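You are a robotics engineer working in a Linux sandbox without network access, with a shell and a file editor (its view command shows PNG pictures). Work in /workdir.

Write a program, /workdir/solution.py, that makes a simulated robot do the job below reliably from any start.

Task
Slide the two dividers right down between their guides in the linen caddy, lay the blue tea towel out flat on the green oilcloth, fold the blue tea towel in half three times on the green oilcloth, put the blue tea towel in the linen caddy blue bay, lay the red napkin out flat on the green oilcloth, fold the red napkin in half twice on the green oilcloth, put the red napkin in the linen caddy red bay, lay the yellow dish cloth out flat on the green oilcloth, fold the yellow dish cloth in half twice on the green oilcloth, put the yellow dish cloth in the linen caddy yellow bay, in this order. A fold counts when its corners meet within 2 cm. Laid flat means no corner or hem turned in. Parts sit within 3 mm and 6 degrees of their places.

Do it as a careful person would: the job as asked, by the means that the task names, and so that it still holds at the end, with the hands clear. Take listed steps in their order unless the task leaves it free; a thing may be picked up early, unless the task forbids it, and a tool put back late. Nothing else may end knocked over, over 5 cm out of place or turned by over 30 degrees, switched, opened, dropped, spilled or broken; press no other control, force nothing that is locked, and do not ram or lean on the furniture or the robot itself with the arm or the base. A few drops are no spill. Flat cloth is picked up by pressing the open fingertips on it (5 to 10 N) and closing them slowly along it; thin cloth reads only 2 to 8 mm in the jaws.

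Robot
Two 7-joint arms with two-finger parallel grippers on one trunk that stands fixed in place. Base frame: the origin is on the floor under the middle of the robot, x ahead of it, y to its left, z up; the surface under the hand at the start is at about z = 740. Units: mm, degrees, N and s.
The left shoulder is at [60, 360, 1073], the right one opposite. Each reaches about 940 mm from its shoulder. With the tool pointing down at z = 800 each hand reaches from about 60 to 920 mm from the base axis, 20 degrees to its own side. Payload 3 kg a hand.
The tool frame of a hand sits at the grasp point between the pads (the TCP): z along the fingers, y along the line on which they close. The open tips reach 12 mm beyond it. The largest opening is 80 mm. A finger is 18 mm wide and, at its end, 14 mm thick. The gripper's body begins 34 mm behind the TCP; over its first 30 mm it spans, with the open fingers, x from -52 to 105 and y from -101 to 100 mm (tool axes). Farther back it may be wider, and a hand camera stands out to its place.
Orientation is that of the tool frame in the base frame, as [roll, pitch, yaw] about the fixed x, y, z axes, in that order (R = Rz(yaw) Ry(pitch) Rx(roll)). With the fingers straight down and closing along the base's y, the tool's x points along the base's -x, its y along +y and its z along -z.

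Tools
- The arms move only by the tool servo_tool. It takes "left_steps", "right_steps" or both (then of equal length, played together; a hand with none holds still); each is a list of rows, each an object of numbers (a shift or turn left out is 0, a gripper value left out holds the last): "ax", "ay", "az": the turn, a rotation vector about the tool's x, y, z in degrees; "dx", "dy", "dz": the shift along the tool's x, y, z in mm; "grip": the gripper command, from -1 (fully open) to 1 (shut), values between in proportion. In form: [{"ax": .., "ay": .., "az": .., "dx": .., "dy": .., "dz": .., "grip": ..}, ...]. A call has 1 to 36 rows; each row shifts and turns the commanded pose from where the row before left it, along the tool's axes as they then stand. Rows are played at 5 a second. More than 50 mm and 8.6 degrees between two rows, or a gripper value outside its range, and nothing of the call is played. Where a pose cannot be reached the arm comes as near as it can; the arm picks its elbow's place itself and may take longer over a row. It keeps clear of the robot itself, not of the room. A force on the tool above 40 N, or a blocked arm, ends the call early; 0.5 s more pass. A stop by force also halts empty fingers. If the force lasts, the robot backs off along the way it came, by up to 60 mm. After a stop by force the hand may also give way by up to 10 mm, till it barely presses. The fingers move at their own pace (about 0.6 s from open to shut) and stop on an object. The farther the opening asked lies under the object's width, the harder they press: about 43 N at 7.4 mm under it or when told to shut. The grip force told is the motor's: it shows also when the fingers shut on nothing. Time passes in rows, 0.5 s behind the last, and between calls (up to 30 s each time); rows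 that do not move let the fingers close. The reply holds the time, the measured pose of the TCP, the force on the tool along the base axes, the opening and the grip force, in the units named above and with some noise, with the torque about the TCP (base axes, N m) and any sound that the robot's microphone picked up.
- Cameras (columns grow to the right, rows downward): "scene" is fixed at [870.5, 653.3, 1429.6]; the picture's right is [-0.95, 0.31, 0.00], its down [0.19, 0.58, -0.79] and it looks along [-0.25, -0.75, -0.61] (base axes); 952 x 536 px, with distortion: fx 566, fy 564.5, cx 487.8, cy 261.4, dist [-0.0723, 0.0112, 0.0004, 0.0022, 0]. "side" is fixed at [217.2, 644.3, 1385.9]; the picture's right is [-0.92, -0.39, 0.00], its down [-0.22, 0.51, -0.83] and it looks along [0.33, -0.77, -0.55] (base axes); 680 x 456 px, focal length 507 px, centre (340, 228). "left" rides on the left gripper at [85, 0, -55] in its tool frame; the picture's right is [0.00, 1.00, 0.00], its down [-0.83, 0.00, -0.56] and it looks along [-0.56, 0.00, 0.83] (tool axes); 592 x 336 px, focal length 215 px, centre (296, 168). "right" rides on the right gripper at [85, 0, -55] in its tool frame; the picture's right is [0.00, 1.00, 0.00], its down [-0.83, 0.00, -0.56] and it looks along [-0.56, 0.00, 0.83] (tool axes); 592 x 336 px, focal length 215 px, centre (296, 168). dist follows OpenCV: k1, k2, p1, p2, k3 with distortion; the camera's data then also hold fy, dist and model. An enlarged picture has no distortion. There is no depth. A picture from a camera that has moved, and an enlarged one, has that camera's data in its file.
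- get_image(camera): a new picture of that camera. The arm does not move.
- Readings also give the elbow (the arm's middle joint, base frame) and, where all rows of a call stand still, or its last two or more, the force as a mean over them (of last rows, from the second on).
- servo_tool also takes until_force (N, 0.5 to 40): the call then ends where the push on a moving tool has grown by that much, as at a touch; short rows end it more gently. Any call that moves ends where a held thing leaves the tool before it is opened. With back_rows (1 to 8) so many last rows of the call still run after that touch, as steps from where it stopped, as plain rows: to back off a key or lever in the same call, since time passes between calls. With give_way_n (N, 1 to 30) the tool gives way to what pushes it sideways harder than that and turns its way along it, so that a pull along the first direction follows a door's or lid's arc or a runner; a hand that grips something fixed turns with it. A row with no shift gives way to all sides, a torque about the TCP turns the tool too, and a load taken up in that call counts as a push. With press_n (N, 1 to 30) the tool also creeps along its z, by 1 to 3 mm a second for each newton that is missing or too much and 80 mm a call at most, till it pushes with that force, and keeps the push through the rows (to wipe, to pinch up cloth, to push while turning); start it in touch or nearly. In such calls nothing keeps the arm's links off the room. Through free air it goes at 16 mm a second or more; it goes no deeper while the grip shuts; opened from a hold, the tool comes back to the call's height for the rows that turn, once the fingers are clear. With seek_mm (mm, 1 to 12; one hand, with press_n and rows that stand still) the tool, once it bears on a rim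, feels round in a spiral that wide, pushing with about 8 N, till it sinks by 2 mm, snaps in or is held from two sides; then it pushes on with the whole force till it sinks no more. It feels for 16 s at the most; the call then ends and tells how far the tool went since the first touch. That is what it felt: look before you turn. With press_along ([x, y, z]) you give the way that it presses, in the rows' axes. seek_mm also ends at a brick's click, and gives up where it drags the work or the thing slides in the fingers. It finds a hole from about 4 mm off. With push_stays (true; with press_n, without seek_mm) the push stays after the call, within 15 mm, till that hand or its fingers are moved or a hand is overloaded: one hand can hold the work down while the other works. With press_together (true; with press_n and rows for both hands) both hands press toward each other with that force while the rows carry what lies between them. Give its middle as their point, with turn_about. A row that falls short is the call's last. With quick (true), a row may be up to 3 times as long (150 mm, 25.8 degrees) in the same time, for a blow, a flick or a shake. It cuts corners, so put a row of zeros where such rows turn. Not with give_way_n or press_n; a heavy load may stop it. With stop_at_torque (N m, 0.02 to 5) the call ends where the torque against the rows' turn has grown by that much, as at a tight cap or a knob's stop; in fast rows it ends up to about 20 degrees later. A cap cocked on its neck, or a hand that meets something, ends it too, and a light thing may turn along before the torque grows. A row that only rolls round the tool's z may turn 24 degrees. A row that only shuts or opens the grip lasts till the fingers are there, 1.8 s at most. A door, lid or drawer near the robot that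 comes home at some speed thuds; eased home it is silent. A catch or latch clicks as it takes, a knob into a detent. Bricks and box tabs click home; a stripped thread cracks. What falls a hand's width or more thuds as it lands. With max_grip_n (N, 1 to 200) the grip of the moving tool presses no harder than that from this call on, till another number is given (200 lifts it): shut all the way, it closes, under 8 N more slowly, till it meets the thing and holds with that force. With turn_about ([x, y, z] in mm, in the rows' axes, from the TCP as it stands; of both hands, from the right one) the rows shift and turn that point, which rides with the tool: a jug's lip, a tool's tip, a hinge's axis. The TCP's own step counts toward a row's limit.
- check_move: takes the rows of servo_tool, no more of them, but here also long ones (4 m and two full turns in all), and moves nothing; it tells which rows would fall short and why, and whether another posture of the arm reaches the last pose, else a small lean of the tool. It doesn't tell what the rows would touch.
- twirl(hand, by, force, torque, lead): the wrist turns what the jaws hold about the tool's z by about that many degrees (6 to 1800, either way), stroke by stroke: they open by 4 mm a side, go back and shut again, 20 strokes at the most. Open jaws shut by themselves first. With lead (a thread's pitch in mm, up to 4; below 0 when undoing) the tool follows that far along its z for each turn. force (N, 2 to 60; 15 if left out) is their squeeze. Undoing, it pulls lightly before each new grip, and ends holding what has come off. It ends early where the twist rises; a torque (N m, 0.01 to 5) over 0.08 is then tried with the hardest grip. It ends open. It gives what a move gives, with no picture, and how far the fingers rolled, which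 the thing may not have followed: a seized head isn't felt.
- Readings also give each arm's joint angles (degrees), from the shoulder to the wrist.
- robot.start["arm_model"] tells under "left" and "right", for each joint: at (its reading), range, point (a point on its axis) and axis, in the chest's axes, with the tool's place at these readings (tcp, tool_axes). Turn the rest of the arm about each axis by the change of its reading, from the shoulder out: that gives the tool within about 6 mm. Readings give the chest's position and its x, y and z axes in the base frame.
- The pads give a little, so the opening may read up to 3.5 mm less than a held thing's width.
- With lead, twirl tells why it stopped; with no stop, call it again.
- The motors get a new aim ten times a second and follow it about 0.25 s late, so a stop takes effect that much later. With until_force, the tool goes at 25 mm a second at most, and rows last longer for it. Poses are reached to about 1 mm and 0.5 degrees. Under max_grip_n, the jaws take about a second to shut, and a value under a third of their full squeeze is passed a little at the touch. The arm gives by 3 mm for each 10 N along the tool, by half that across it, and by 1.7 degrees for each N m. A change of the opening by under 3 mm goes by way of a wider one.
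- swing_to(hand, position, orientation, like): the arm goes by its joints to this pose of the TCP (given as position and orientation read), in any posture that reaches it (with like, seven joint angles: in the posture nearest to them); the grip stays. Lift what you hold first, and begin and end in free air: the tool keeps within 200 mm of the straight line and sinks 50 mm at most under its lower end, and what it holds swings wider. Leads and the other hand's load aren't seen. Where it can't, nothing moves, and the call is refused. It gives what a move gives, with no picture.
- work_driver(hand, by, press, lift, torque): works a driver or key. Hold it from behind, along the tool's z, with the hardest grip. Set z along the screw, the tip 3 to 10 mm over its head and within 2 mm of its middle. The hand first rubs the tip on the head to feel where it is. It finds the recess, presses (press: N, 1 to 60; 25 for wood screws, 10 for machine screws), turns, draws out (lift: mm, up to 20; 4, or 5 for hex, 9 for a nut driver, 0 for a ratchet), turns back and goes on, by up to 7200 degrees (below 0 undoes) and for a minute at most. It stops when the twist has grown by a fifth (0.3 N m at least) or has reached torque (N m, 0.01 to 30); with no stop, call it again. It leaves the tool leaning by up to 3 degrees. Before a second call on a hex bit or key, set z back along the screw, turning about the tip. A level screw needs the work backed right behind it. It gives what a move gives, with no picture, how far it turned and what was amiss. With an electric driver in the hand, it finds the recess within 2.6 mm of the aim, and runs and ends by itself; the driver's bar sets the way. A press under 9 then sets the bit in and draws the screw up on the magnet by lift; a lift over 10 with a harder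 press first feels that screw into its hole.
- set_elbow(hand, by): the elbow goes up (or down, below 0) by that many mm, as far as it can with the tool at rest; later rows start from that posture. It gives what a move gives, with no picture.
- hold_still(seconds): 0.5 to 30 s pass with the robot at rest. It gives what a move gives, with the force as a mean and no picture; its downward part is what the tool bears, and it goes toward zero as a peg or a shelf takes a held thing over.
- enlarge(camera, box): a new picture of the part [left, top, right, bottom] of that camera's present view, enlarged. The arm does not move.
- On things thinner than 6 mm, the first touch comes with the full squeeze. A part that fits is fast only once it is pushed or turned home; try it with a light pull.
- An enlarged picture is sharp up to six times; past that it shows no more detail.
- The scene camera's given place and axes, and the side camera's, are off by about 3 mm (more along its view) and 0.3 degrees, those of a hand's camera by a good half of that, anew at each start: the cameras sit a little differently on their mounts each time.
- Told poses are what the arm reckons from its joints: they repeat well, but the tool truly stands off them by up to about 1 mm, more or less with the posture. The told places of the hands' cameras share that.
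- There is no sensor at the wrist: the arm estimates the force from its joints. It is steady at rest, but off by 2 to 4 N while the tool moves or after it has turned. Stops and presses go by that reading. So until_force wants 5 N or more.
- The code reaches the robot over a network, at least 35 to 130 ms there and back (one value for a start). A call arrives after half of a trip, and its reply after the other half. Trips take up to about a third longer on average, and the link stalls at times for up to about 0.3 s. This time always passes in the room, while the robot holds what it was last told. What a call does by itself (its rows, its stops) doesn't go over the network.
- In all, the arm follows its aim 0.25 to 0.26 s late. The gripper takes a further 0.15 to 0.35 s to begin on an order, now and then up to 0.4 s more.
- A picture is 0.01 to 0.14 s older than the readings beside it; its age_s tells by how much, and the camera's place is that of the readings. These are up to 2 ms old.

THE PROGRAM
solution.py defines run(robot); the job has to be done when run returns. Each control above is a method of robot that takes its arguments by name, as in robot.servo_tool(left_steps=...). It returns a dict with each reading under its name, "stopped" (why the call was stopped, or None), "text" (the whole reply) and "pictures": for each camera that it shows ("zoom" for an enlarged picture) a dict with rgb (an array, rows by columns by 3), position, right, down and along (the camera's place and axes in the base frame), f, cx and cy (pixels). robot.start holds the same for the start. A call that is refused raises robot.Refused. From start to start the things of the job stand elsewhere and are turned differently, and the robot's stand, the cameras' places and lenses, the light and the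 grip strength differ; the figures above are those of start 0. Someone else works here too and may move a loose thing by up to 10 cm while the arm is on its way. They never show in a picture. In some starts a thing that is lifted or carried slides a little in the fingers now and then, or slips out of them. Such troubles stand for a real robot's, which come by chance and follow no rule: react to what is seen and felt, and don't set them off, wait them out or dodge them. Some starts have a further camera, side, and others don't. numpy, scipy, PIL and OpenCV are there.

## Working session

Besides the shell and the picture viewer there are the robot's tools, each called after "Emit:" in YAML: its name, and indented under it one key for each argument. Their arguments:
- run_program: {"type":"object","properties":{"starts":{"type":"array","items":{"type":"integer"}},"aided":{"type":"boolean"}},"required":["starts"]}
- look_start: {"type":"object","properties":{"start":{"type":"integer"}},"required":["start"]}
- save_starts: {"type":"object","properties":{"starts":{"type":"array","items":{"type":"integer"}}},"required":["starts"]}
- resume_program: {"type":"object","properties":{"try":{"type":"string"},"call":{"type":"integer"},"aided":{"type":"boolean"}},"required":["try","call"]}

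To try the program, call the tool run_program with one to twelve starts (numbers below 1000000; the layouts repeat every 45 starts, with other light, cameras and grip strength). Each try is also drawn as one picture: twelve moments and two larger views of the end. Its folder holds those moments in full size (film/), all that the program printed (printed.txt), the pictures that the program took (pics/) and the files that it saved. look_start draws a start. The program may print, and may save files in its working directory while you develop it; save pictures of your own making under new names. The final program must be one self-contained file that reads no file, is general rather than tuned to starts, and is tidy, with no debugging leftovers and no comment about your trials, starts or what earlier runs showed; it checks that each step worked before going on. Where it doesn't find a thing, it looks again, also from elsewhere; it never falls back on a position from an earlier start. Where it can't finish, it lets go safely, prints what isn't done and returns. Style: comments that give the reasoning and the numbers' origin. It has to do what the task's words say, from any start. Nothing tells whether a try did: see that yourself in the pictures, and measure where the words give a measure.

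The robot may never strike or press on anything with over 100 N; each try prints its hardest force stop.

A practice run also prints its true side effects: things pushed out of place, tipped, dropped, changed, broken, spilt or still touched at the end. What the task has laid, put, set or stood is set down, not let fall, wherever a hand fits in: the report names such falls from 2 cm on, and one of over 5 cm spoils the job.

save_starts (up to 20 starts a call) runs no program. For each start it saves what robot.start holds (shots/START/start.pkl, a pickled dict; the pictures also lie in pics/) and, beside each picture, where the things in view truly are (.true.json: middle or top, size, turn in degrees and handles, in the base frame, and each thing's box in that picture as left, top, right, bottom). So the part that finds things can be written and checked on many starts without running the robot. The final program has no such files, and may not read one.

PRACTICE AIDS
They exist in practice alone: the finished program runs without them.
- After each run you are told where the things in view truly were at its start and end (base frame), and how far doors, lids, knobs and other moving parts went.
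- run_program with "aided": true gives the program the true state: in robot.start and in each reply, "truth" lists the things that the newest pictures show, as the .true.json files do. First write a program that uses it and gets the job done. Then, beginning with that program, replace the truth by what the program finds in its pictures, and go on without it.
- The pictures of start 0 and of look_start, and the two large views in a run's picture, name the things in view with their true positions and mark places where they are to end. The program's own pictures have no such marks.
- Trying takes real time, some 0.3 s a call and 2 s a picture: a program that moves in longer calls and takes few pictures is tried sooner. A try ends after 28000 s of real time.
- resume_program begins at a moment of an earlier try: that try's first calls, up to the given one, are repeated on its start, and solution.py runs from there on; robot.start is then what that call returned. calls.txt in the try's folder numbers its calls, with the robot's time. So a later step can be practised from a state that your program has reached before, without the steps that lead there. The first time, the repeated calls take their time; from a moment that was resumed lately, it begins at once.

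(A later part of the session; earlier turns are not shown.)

Emit:
run_program:
  starts: [0,1,2,3,4,5]
  aided: true

```text
start 0: the program crashed; ended at 69 s after 60 calls; force stops 1, the hardest at 49 N; side effects: none; picture: runs/008_start0/film.png
truly, at the start (base frame, mm): divider middle [848.0, -209.0, 769.0], turned 127.0 degrees; divider middle [888.0, -179.0, 769.0], turned 127.0 degrees; blue tea towel middle [556.0, -70.0, 759.0], its own corners [[541.0, -188.0, 742.0], [501.0, -84.0, 741.0], [529.0, 46.0, 741.0], [687.0, -107.0, 746.0]], 26% lying open; green oilcloth top [571.0, -90.0, 740.0], turned 90.0 degrees; linen caddy blue bay top [476.0, -445.0, 746.0], turned 90.0 degrees; red napkin middle [502.0, 259.0, 763.0], its own corners [[526.0, 204.0, 741.0], [572.0, 306.0, 763.0], [511.0, 393.0, 741.0], [426.0, 203.0, 741.0]], 31% lying open; linen caddy red bay top [814.0, -445.0, 746.0], turned 90.0 degrees; yellow dish cloth middle [747.0, 242.0, 756.0], its own corners [[845.0, 229.0, 749.0], [793.0, 272.0, 741.0], [667.0, 242.0, 741.0], [727.0, 134.0, 741.0]], 26% lying open; linen caddy yellow bay top [636.0, -445.0, 746.0], turned 90.0 degrees; linen caddy middle [654.0, -445.0, 762.0], turned -90.0 degrees
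truly, at the end (base frame, mm): divider middle [848.0, -209.0, 769.0], turned 127.0 degrees; divider middle [888.0, -179.0, 769.0], turned 127.0 degrees; blue tea towel middle [583.0, -62.0, 750.0], its own corners [[558.0, -272.0, 741.0], [513.0, 128.0, 759.0], [569.0, 149.0, 741.0], [659.0, -244.0, 744.0]], 37% lying open; green oilcloth top [571.0, -90.0, 740.0], turned 90.0 degrees; linen caddy blue bay top [476.0, -445.0, 746.0], turned 90.0 degrees; red napkin middle [502.0, 259.0, 763.0], its own corners [[526.0, 204.0, 741.0], [572.0, 306.0, 763.0], [511.0, 393.0, 741.0], [426.0, 203.0, 741.0]], 31% lying open; linen caddy red bay top [814.0, -445.0, 746.0], turned 90.0 degrees; yellow dish cloth middle [747.0, 242.0, 756.0], its own corners [[845.0, 229.0, 749.0], [793.0, 272.0, 741.0], [667.0, 242.0, 741.0], [727.0, 134.0, 741.0]], 26% lying open; linen caddy yellow bay top [636.0, -445.0, 746.0], turned 90.0 degrees; linen caddy middle [654.0, -445.0, 762.0], turned -90.0 degrees; divider stand middle [868.0, -194.0, 750.0], turned 127.0 degrees
Traceback (most recent call last):
  File "solution.py", line 506, in run
    s.flatten(name)
    ~~~~~~~~~^^^^^^
  File "solution.py", line 496, in flatten
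    opts=sorted([(c,h,p) for h in HANDS for c,p in s.grasps(h,q+d*14,d)],key=lambda o:o[0]); _,h,p=opts[0]
                                                                                                   ~~~~^^^
IndexError: list index out of range

start 1: the program crashed; ended at 86 s after 64 calls; force stops 0; side effects: none; picture: runs/008_start1/film.png
truly, at the start (base frame, mm): divider middle [740.0, -96.0, 769.0], turned 77.0 degrees; divider middle [789.0, -107.0, 769.0], turned 77.0 degrees; blue tea towel middle [516.0, -36.0, 760.0], its own corners [[488.0, -154.0, 744.0], [455.0, -51.0, 741.0], [514.0, 72.0, 741.0], [659.0, -30.0, 743.0]], 26% lying open; green oilcloth top [521.0, -40.0, 740.0], turned 90.0 degrees; linen caddy blue bay top [426.0, -395.0, 746.0], turned 90.0 degrees; red napkin middle [456.0, 312.0, 760.0], its own corners [[453.0, 243.0, 741.0], [533.0, 317.0, 744.0], [490.0, 445.0, 748.0], [357.0, 273.0, 741.0]], 29% lying open; linen caddy red bay top [764.0, -395.0, 746.0], turned 90.0 degrees; yellow dish cloth middle [699.0, 274.0, 757.0], its own corners [[795.0, 269.0, 749.0], [732.0, 305.0, 741.0], [692.0, 256.0, 784.0], [683.0, 178.0, 741.0]], 24% lying open; linen caddy yellow bay top [586.0, -395.0, 746.0], turned 90.0 degrees; linen caddy middle [604.0, -395.0, 762.0], turned -90.0 degrees; green baguette pizza middle [516.0, 511.0, 761.0], turned 88.0 degrees; divider stand middle [765.0, -102.0, 750.0], turned 77.0 degrees; serving board middle [516.0, 545.0, 746.0], turned 90.0 degrees; red baguette pizza middle [516.0, 579.0, 761.0], turned 93.0 degrees
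truly, at the end (base frame, mm): divider middle [740.0, -96.0, 769.0], turned 77.0 degrees; divider middle [789.0, -107.0, 769.0], turned 77.0 degrees; blue tea towel middle [598.0, -390.0, 786.0], its own corners [[598.0, -426.0, 749.0], [557.0, -348.0, 747.0], [617.0, -395.0, 747.0], [645.0, -409.0, 747.0]], 13% lying open; green oilcloth top [521.0, -40.0, 740.0], turned 90.0 degrees; linen caddy blue bay top [426.0, -395.0, 746.0], turned 90.0 degrees; red napkin middle [538.0, -54.0, 751.0], its own corners [[615.0, 79.0, 747.0], [534.0, 26.0, 765.0], [441.0, -227.0, 755.0], [571.0, -25.0, 740.0]], 32% lying open; linen caddy red bay top [764.0, -395.0, 746.0], turned 90.0 degrees; yellow dish cloth middle [699.0, 274.0, 757.0], its own corners [[795.0, 269.0, 749.0], [732.0, 305.0, 741.0], [692.0, 256.0, 784.0], [683.0, 178.0, 741.0]], 24% lying open; linen caddy yellow bay top [586.0, -395.0, 746.0], turned 90.0 degrees; linen caddy middle [604.0, -395.0, 762.0], turned -90.0 degrees; divider stand middle [765.0, -102.0, 750.0], turned 77.0 degrees
truly, parts that move: pizza box inner wall turns from 90 (shut) to 0 (open) degrees: -0 at the start, -0 to -0 on the way, -0 at the end; pizza box wall top turns from 90 (shut) to 0 (open) degrees: -0 at the start, -0 to -0 on the way, -0 at the end; pizza box front wall turns from 90 (shut) to 0 (open) degrees: -0 at the start, -0 to -0 on the way, -0 at the end; pizza box right front ear turns from 90 (shut) to 0 (open) degrees: -0 at the start, -0 to -0 on the way, -0 at the end
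Traceback (most recent call last):
  File "solution.py", line 506, in run
    s.flatten(name)
    ~~~~~~~~~^^^^^^
  File "solution.py", line 496, in flatten
    opts=sorted([(c,h,p) for h in HANDS for c,p in s.grasps(h,q+d*14,d)],key=lambda o:o[0]); _,h,p=opts[0]
                                                                                                   ~~~~^^^
IndexError: list index out of range

start 2: the program ran to its end; ended at 251 s after 190 calls; force stops 0; side effects: none; picture: runs/008_start2/film.png
truly, at the start (base frame, mm): divider middle [811.0, -151.0, 769.0], turned 84.0 degrees; divider middle [861.0, -156.0, 769.0], turned 84.0 degrees; blue tea towel middle [615.0, -114.0, 760.0], its own corners [[560.0, -213.0, 744.0], [562.0, -102.0, 741.0], [629.0, -16.0, 744.0], [755.0, -165.0, 744.0]], 24% lying open; green oilcloth top [571.0, -90.0, 740.0], turned 90.0 degrees; linen caddy blue bay top [476.0, -445.0, 746.0], turned 90.0 degrees; red napkin middle [495.0, 218.0, 762.0], its own corners [[505.0, 165.0, 741.0], [589.0, 242.0, 764.0], [503.0, 341.0, 741.0], [396.0, 175.0, 741.0]], 30% lying open; linen caddy red bay top [814.0, -445.0, 746.0], turned 90.0 degrees; yellow dish cloth middle [748.0, 254.0, 756.0], its own corners [[835.0, 309.0, 748.0], [780.0, 308.0, 742.0], [731.0, 193.0, 744.0], [767.0, 137.0, 750.0]], 29% lying open; linen caddy yellow bay top [636.0, -445.0, 746.0], turned 90.0 degrees; linen caddy middle [654.0, -445.0, 762.0], turned -90.0 degrees; green baguette pizza middle [566.0, 461.0, 761.0], turned 88.0 degrees; serving board middle [566.0, 495.0, 746.0], turned 90.0 degrees; red baguette pizza middle [566.0, 529.0, 761.0], turned 93.0 degrees; divider stand middle [836.0, -154.0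, 750.0], turned 84.0 degrees
truly, at the end (base frame, mm): divider middle [811.0, -151.0, 769.0], turned 84.0 degrees; divider middle [861.0, -156.0, 769.0], turned 84.0 degrees; blue tea towel middle [638.0, -440.0, 776.0], its own corners [[601.0, -498.0, 747.0], [581.0, -386.0, 747.0], [661.0, -442.0, 747.0], [744.0, -480.0, 747.0]], 18% lying open; green oilcloth top [571.0, -90.0, 740.0], turned 90.0 degrees; linen caddy blue bay top [476.0, -445.0, 746.0], turned 90.0 degrees; red napkin middle [495.0, 218.0, 762.0], its own corners [[505.0, 165.0, 741.0], [589.0, 242.0, 764.0], [503.0, 341.0, 741.0], [396.0, 175.0, 741.0]], 30% lying open; linen caddy red bay top [814.0, -445.0, 746.0], turned 90.0 degrees; yellow dish cloth middle [588.0, -83.0, 751.0], its own corners [[679.0, -210.0, 741.0], [614.0, -150.0, 743.0], [610.0, -18.0, 761.0], [554.0, -5.0, 765.0]], 32% lying open; linen caddy yellow bay top [636.0, -445.0, 746.0], turned 90.0 degrees; divider stand middle [836.0, -154.0, 750.0], turned 84.0 degrees; green baguette pizza middle [566.0, 461.0, 761.0], turned 88.0 degrees

start 3: the program crashed; ended at 74 s after 65 calls; force stops 0; side effects: none; picture: runs/008_start3/film.png
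truly, at the start (base frame, mm): divider middle [853.0, -146.0, 769.0], turned 83.0 degrees; divider middle [902.0, -152.0, 769.0], turned 83.0 degrees; blue tea towel middle [644.0, -101.0, 758.0], its own corners [[604.0, -214.0, 742.0], [602.0, -99.0, 741.0], [692.0, -20.0, 741.0], [787.0, -167.0, 742.0]], 27% lying open; green oilcloth top [571.0, -90.0, 740.0], turned 90.0 degrees; linen caddy blue bay top [476.0, -445.0, 746.0], turned 90.0 degrees; red napkin middle [509.0, 199.0, 759.0], its own corners [[517.0, 115.0, 741.0], [598.0, 196.0, 768.0], [541.0, 328.0, 752.0], [432.0, 155.0, 741.0]], 28% lying open; linen caddy red bay top [814.0, -445.0, 746.0], turned 90.0 degrees; yellow dish cloth middle [739.0, 265.0, 754.0], its own corners [[854.0, 272.0, 753.0], [804.0, 287.0, 741.0], [624.0, 312.0, 741.0], [703.0, 159.0, 742.0]], 37% lying open; linen caddy yellow bay top [636.0, -445.0, 746.0], turned 90.0 degrees; linen caddy middle [654.0, -445.0, 762.0], turned -90.0 degrees; green baguette pizza middle [566.0, 461.0, 761.0], turned 88.0 degrees; serving board middle [566.0, 495.0, 746.0], turned 90.0 degrees; red baguette pizza middle [566.0, 529.0, 761.0], turned 93.0 degrees; divider stand middle [877.0, -149.0, 750.0], turned 83.0 degrees
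truly, at the end (base frame, mm): divider middle [853.0, -145.0, 769.0], turned 84.0 degrees; divider middle [902.0, -152.0, 769.0], turned 83.0 degrees; blue tea towel middle [560.0, -73.0, 754.0], its own corners [[593.0, 13.0, 741.0], [478.0, -275.0, 741.0], [635.0, -111.0, 748.0], [588.0, 79.0, 747.0]], 42% lying open; green oilcloth top [571.0, -90.0, 740.0], turned 90.0 degrees; linen caddy blue bay top [476.0, -445.0, 746.0], turned 90.0 degrees; red napkin middle [599.0, -111.0, 754.0], its own corners [[514.0, -283.0, 774.0], [690.0, -146.0, 741.0], [636.0, 80.0, 757.0], [588.0, -74.0, 741.0]], 39% lying open; linen caddy red bay top [814.0, -445.0, 746.0], turned 90.0 degrees; yellow dish cloth middle [739.0, 264.0, 753.0], its own corners [[854.0, 272.0, 754.0], [804.0, 287.0, 741.0], [624.0, 312.0, 741.0], [699.0, 157.0, 742.0]], 37% lying open; linen caddy yellow bay top [636.0, -445.0, 746.0], turned 90.0 degrees; linen caddy middle [654.0, -445.0, 762.0], turned -90.0 degrees
Traceback (most recent call last):
  File "solution.py", line 506, in run
    s.flatten(name)
    ~~~~~~~~~^^^^^^
  File "solution.py", line 496, in flatten
    opts=sorted([(c,h,p) for h in HANDS for c,p in s.grasps(h,q+d*14,d)],key=lambda o:o[0]); _,h,p=opts[0]
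                                                                                                   ~~~~^^^
IndexError: list index out of range

start 4: the program crashed; ended at 11 s after 5 calls; force stops 0; side effects: blue towel is still touched; picture: runs/008_start4/film.png
truly, at the start (base frame, mm): divider middle [743.0, -165.0, 769.0], turned 114.0 degrees; divider middle [789.0, -145.0, 769.0], turned 114.0 degrees; blue tea towel middle [569.0, -84.0, 761.0], its own corners [[561.0, -205.0, 741.0], [514.0, -83.0, 741.0], [604.0, 4.0, 741.0], [689.0, -117.0, 742.0]], 23% lying open; green oilcloth top [521.0, -140.0, 740.0], turned 90.0 degrees; linen caddy blue bay top [426.0, -495.0, 746.0], turned 90.0 degrees; red napkin middle [435.0, 176.0, 759.0], its own corners [[459.0, 105.0, 741.0], [505.0, 221.0, 761.0], [427.0, 322.0, 741.0], [324.0, 135.0, 741.0]], 35% lying open; linen caddy red bay top [764.0, -495.0, 746.0], turned 90.0 degrees; yellow dish cloth middle [651.0, 212.0, 754.0], its own corners [[757.0, 233.0, 749.0], [696.0, 262.0, 741.0], [529.0, 198.0, 741.0], [681.0, 102.0, 742.0]], 37% lying open; linen caddy yellow bay top [586.0, -495.0, 746.0], turned 90.0 degrees; linen caddy middle [604.0, -495.0, 762.0], turned -90.0 degrees; green baguette pizza middle [516.0, 411.0, 761.0], turned 88.0 degrees; serving board middle [516.0, 445.0, 746.0], turned 90.0 degrees; divider stand middle [766.0, -155.0, 750.0], turned 114.0 degrees; red baguette pizza middle [516.0, 479.0, 761.0], turned 93.0 degrees
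truly, at the end (base frame, mm): divider middle [743.0, -165.0, 769.0], turned 114.0 degrees; divider middle [789.0, -145.0, 769.0], turned 114.0 degrees; blue tea towel middle [570.0, -86.0, 755.0], its own corners [[580.0, -164.0, 755.0], [505.0, -86.0, 741.0], [623.0, -35.0, 741.0], [688.0, -116.0, 743.0]], 19% lying open; green oilcloth top [521.0, -140.0, 740.0], turned 90.0 degrees; linen caddy blue bay top [426.0, -495.0, 746.0], turned 90.0 degrees; red napkin middle [435.0, 176.0, 759.0], its own corners [[459.0, 105.0, 741.0], [505.0, 221.0, 761.0], [427.0, 322.0, 741.0], [324.0, 135.0, 741.0]], 35% lying open; linen caddy red bay top [764.0, -495.0, 746.0], turned 90.0 degrees; yellow dish cloth middle [651.0, 212.0, 754.0], its own corners [[757.0, 233.0, 749.0], [696.0, 262.0, 741.0], [529.0, 198.0, 741.0], [681.0, 102.0, 742.0]], 37% lying open; linen caddy yellow bay top [586.0, -495.0, 746.0], turned 90.0 degrees; divider stand middle [766.0, -155.0, 750.0], turned 114.0 degrees; linen caddy middle [604.0, -495.0, 762.0], turned -90.0 degrees
Traceback (most recent call last):
  File "solution.py", line 505, in run
    if name!=B: s.stash_blue()
                ~~~~~~~~~~~~^^
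  File "solution.py", line 442, in stash_blue
    s.a.move({'right':Pose(at(c,1100),downward(0))},{'right':Pose(at(s.O+vec(80,-350),1100),downward(0))},{'right':Pose(at(s.O+vec(80,-350),830),downward(0))}); s.a.grip(['right'],[80]); s.home()
    ~~~~~~~~^^^^^^^^^^^^^^^^^^^^^^^^^^^^^^^^^^^^^^^^^^^^^^^^^^^^^^^^^^^^^^^^^^^^^^^^^^^^^^^^^^^^^^^^^^^^^^^^^^^^^^^^^^^^^^^^^^^^^^^^^^^^^^^^^^^^^^^^^^^^^^^^^^^
  File "solution.py", line 239, in move
    self.follow(tracks, gap)
    ~~~~~~~~~~~^^^^^^^^^^^^^
  File "solution.py", line 221, in follow
    raise Trouble("the arms would meet")
<run_path>.Trouble: the arms would meet

start 5: the program crashed; ended at 13 s after 5 calls; force stops 0; side effects: blue towel is still touched; picture: runs/008_start5/film.png
truly, at the start (base frame, mm): divider middle [773.0, -162.0, 769.0], turned 78.0 degrees; divider middle [822.0, -173.0, 769.0], turned 78.0 degrees; blue tea towel middle [560.0, -103.0, 760.0], its own corners [[574.0, -227.0, 741.0], [502.0, -131.0, 741.0], [575.0, -15.0, 744.0], [609.0, -113.0, 772.0]], 25% lying open; green oilcloth top [521.0, -140.0, 740.0], turned 90.0 degrees; linen caddy blue bay top [426.0, -495.0, 746.0], turned 90.0 degrees; red napkin middle [439.0, 174.0, 757.0], its own corners [[445.0, 111.0, 741.0], [516.0, 203.0, 767.0], [466.0, 298.0, 741.0], [353.0, 126.0, 741.0]], 31% lying open; linen caddy red bay top [764.0, -495.0, 746.0], turned 90.0 degrees; yellow dish cloth middle [705.0, 176.0, 757.0], its own corners [[808.0, 183.0, 760.0], [748.0, 206.0, 743.0], [706.0, 157.0, 781.0], [686.0, 58.0, 753.0]], 26% lying open; linen caddy yellow bay top [586.0, -495.0, 746.0], turned 90.0 degrees; green baguette pizza middle [516.0, 411.0, 761.0], turned 88.0 degrees; linen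 caddy middle [604.0, -495.0, 762.0], turned -90.0 degrees; serving board middle [516.0, 445.0, 746.0], turned 90.0 degrees
truly, at the end (base frame, mm): divider middle [773.0, -162.0, 769.0], turned 78.0 degrees; divider middle [822.0, -173.0, 769.0], turned 78.0 degrees; blue tea towel middle [561.0, -102.0, 757.0], its own corners [[580.0, -225.0, 741.0], [495.0, -130.0, 741.0], [582.0, -45.0, 743.0], [614.0, -117.0, 773.0]], 22% lying open; green oilcloth top [521.0, -140.0, 740.0], turned 90.0 degrees; linen caddy blue bay top [426.0, -495.0, 746.0], turned 90.0 degrees; red napkin middle [439.0, 174.0, 757.0], its own corners [[445.0, 111.0, 741.0], [516.0, 203.0, 767.0], [466.0, 298.0, 741.0], [353.0, 126.0, 741.0]], 31% lying open; linen caddy red bay top [764.0, -495.0, 746.0], turned 90.0 degrees; yellow dish cloth middle [705.0, 176.0, 757.0], its own corners [[808.0, 183.0, 760.0], [748.0, 206.0, 743.0], [706.0, 157.0, 781.0], [686.0, 58.0, 753.0]], 26% lying open; linen caddy yellow bay top [586.0, -495.0, 746.0], turned 90.0 degrees; divider stand middle [797.0, -167.0, 750.0], turned 78.0 degrees; linen caddy middle [604.0, -495.0, 762.0], turned -90.0 degrees
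Traceback (most recent call last):
  File "solution.py", line 505, in run
    if name!=B: s.stash_blue()
                ~~~~~~~~~~~~^^
  File "solution.py", line 442, in stash_blue
    s.a.move({'right':Pose(at(c,1100),downward(0))},{'right':Pose(at(s.O+vec(80,-350),1100),downward(0))},{'right':Pose(at(s.O+vec(80,-350),830),downward(0))}); s.a.grip(['right'],[80]); s.home()
    ~~~~~~~~^^^^^^^^^^^^^^^^^^^^^^^^^^^^^^^^^^^^^^^^^^^^^^^^^^^^^^^^^^^^^^^^^^^^^^^^^^^^^^^^^^^^^^^^^^^^^^^^^^^^^^^^^^^^^^^^^^^^^^^^^^^^^^^^^^^^^^^^^^^^^^^^^^^
  File "solution.py", line 239, in move
    self.follow(tracks, gap)
    ~~~~~~~~~~~^^^^^^^^^^^^^
  File "solution.py", line 221, in follow
    raise Trouble("the arms would meet")
<run_path>.Trouble: the arms would meet
```

```bash
cd /workdir; ls; wc -l src/* dev/*; ls runs | tail -20
```

```text
__pycache__
dev
pics
runs
shots
solution.py
src
start0
view
   74 src/10_head.py
  158 src/20_arms.py
  122 src/30_vision.py
  101 dev/base0.py
    2 dev/bx.sh
   32 dev/col.py
   10 dev/col2.py
   32 dev/col3.py
   26 dev/dbg.py
   23 dev/e1.py
   39 dev/e2.py
   28 dev/e3.py
    5 dev/e4.py
   17 dev/mk.py
    9 dev/mont.py
   26 dev/ortho.py
   13 dev/ov.py
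  121 dev/x_common.py
  838 total
004_start0
005_start0
006_start0
006_start2
006_start3
007_start0
007_start1
007_start2
007_start3
007_start4
007_start5
008_start0
008_start1
008_start2
008_start3
008_start4
008_start5
```

```bash
cd /workdir; cat src/10_head.py src/20_arms.py
```

```text
import itertools
import math
from collections import namedtuple

import cv2
import numpy as np
from scipy import ndimage, optimize
from scipy.spatial.transform import Rotation

HANDS = ("left", "right")
OTHER = {"left": "right", "right": "left"}
SIDE = {"left": 1.0, "right": -1.0}         # the sign of y on each hand's own side
UP = np.array([0.0, 0.0, 1.0])

TABLE = 740.0                               # height of the table top, as given
TIP = 12.0                                  # the finger tips reach this far beyond the TCP

Pose = namedtuple("Pose", "p R")


class Trouble(Exception):
    """A step did not go as planned; the caller tries again or gives up."""


def vec(*values):
    return np.array(values, float)


def unit(v):
    return v / max(np.linalg.norm(v), 1e-9)


def dist(a, b):
    return float(np.linalg.norm(np.asarray(a, float) - b))


def heading(v):
    return math.degrees(math.atan2(v[1], v[0]))


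def toward(angle):
    return vec(math.cos(math.radians(angle)), math.sin(math.radians(angle)))


def left_of(v):
    return vec(-v[1], v[0])


def wrap(angle, about=0.0, period=360.0):
    return (angle - about + period / 2) % period - period / 2 + about


def at(xy, z):
    return vec(xy[0], xy[1], z)


def downward(yaw=0.0, pitch=0.0, roll=0.0):
    """Fingers straight down, with the camera on the side opposite to the heading `yaw` and the
    jaws closing across it. Pitch swings the tips toward the camera's side; roll along the jaws."""
    return Rotation.from_euler("ZYX", [yaw + 180.0, -pitch, 180.0 + roll], degrees=True)


def between(a, b, share):
    turn = (a.R.inv() * b.R).as_rotvec()
    return Pose(a.p + (b.p - a.p) * share, a.R * Rotation.from_rotvec(turn * share))


def shifted(pose, shift):
    return Pose(pose.p + shift, pose.R)


def eased(share):
    return share * share * (3.0 - 2.0 * share)


# ---------------------------------------------------------------------------------------------
# The arms: what they can reach, what they would touch, and how they are moved
# ---------------------------------------------------------------------------------------------

SHOULDER = {"left": vec(60, 360, 1073), "right": vec(60, -360, 1073)}
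# From robot.start["arm_model"]: the wrist's centre lies 207 mm behind the TCP and 88 mm off the
# tool's axis, and upper arm and forearm stretch to 719 mm, of which a little is kept in hand.
WRIST_BACK, WRIST_OFF, STRETCH = 207.0, 88.0, 712.0
CAMERA_SEAT = vec(85, 0, -55)

# The hand as balls (x, y, z, radius in the tool frame) round the given outline of its body.
HAND_BALLS = np.array([[0, -68, -68, 38], [0, -24, -68, 38], [0, 24, -68, 38], [0, 68, -68, 38],
                       [82, 0, -60, 28], [45, 0, -85, 28], [-25, 0, -65, 31], [0, 0, -130, 56],
                       [-45, 40, -135, 42], [0, 0, -200, 58],
                       [0, 0, -255, 55], [0, 28, -12, 24], [0, -28, -12, 24]], float)
# The rim of the hand's underside, which begins 34 mm behind the TCP.
HAND_RIM = np.array([[x, y, -34] for x in (-32, 0, 32) for y in (-101, -50, 50, 101)]
                    + [[105, 22, -34], [105, -22, -34], [68, 0, -34], [-52, 0, -34]], float)


def wrist_of(hand, pose):
    """Where the wrist's centre comes when it is swung toward the shoulder, as the arm holds it."""
    axis = pose.R.apply(UP)
    back = pose.p - WRIST_BACK * axis
    home = SHOULDER[hand] - back
    return back + WRIST_OFF * unit(home - (home @ axis) * axis)


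def roll_of(hand, pose):
    """The last joint's angle, roughly: 0 with the camera on the shoulder's side of the hand."""
    offset = pose.R.inv().apply(wrist_of(hand, pose) - pose.p)
    return SIDE[hand] * math.degrees(math.atan2(offset[1], offset[0]))


def reaches(hand, pose, spare=0.0):
    """The last joint turns from -209 to 119 degrees; the elbow's fold needs some 260 mm."""
    span = dist(wrist_of(hand, pose), SHOULDER[hand])
    return 260.0 < span < STRETCH - spare and -150.0 < roll_of(hand, pose) < 108.0


def balls_of(hand, pose):
    """Hand, wrist and forearm as balls in the base frame."""
    wrist = wrist_of(hand, pose)
    inward = unit(SHOULDER[hand] - wrist)
    across = unit(np.cross(inward, UP))
    forearm = unit(inward + 0.45 * UP)
    centres = [wrist, wrist + 75 * across, wrist - 30 * across, wrist + 100 * forearm + 55 * across,
               wrist + 100 * forearm, wrist + 200 * forearm]
    return (np.vstack([pose.p + pose.R.apply(HAND_BALLS[:, :3]), centres]),
            np.r_[HAND_BALLS[:, 3], 60, 52, 55, 45, 50, 62])


def room_between(poses):
    """The gap between the two arms at these poses."""
    (a, ra), (b, rb) = (balls_of(hand, poses[hand]) for hand in HANDS)
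    return float((np.linalg.norm(a[:, None] - b[None], axis=2) - ra[:, None] - rb[None]).min())


class Arms:
    """Turns poses in the base frame into the rows of servo_tool and keeps the newest readings."""

    ROW = 0.2                               # seconds that a row lasts

    def __init__(self, robot):
        self.robot = robot
        self.state = robot.start
        self.calls = 0                                                                      #DBG

    def call(self, tool, **arguments):
        reply = getattr(self.robot, tool)(**arguments)
        if "left_position" in reply:
            self.state = reply
        dbg_call(self, tool, reply)                                                         #DBG
        return reply

    def pose(self, hand):
        turn = Rotation.from_euler("xyz", self.state[hand + "_orientation"], degrees=True)
        return Pose(vec(*self.state[hand + "_position"]), turn)

    def poses(self, hands=HANDS):
        return {hand: self.pose(hand) for hand in hands}

    def gap(self, hand):
        return self.state[hand + "_finger_gap"]

    def rest(self, seconds):
        self.call("hold_still", seconds=seconds)

    def play(self, tracks, gaps=None, **options):
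        """Plays one pose a row for each hand; `gaps` holds one opening, or one for each row.
        Returns why the call was stopped, or None."""
        count = len(next(iter(tracks.values())))
        openings = None if gaps is None else np.broadcast_to(gaps, count)
        last = self.poses(tracks)
        for first in range(0, count, 36):
            steps, quick = {}, False
            for hand, track in tracks.items():
                rows = steps[hand + "_steps"] = []
                for index in range(first, min(count, first + 36)):
                    back = last[hand].R.inv()
                    shift = back.apply(track[index].p - last[hand].p)
                    turn = (back * track[index].R).as_rotvec(degrees=True)
                    quick |= bool(np.linalg.norm(shift) > 49.5 or np.linalg.norm(turn) > 8.5)
                    rows.append(dict(zip(("dx", "dy", "dz", "ax", "ay", "az"),
                                         map(float, np.r_[shift, turn]))))
                    if openings is not None:
                        rows[-1]["grip"] = float(1.0 - openings[index] / 40.0)
                    last[hand] = track[index]
            reply = self.call("servo_tool", **steps, **options, **({"quick": True} if quick else {}))
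            if reply["stopped"]:
                return reply["stopped"]
        return None

    def follow(self, tracks, gaps=None, **options):
        """As play, but refuses a way that brings the arms together, and minds a stop."""
        now = self.poses()
        room = min(room_between(now) - 2.0, 6.0)
        for poses in zip(*tracks.values()):
            if room_between({**now, **dict(zip(tracks, poses))}) < room:
                raise Trouble("the arms would meet")
        stopped = self.play(tracks, gaps, **options)
        if stopped:
            raise Trouble(stopped)

    def move(self, *stations, speed=400.0, gap=None):
        """Straight lines through the stations, each a {hand: pose}; a hand left out waits."""
        last = self.poses({hand for station in stations for hand in station})
        tracks = {hand: [] for hand in last}
        for station in stations:
            goal = {**last, **station}
            seconds = max(max(dist(goal[hand].p, last[hand].p) / speed,
                              (last[hand].R.inv() * goal[hand].R).magnitude() / 1.3) for hand in last)
            count = max(1, math.ceil(seconds / self.ROW))
            for hand in last:
                tracks[hand] += [between(last[hand], goal[hand], (row + 1) / count)
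                                 for row in range(count)]
            last = goal
        self.follow(tracks, gap)

    def sweep(self, curve, seconds, gaps=None):
        """Follows curve(0..1), which gives {hand: pose}, starting and ending gently."""
        count = max(2, round(seconds / self.ROW))
        stations = [curve(eased((row + 1) / count)) for row in range(count)]
        self.follow({hand: [station[hand] for station in stations] for hand in stations[0]}, gaps)

    def glide(self, goal, speed=200.0):
        """A straight, gentle move, for hands that carry cloth."""
        start = self.poses(goal)
        seconds = max(max(dist(goal[hand].p, start[hand].p) / speed,
                          (start[hand].R.inv() * goal[hand].R).magnitude() / 0.9) for hand in goal)
        self.sweep(lambda share: {hand: between(start[hand], goal[hand], share) for hand in goal},
                   seconds + 0.2)

    def grip(self, hands, gaps, **options):
        """Works the jaws, one row for each opening, with the hands standing still."""
        return self.play({hand: [self.pose(hand)] * len(gaps) for hand in hands}, gaps, **options)
```

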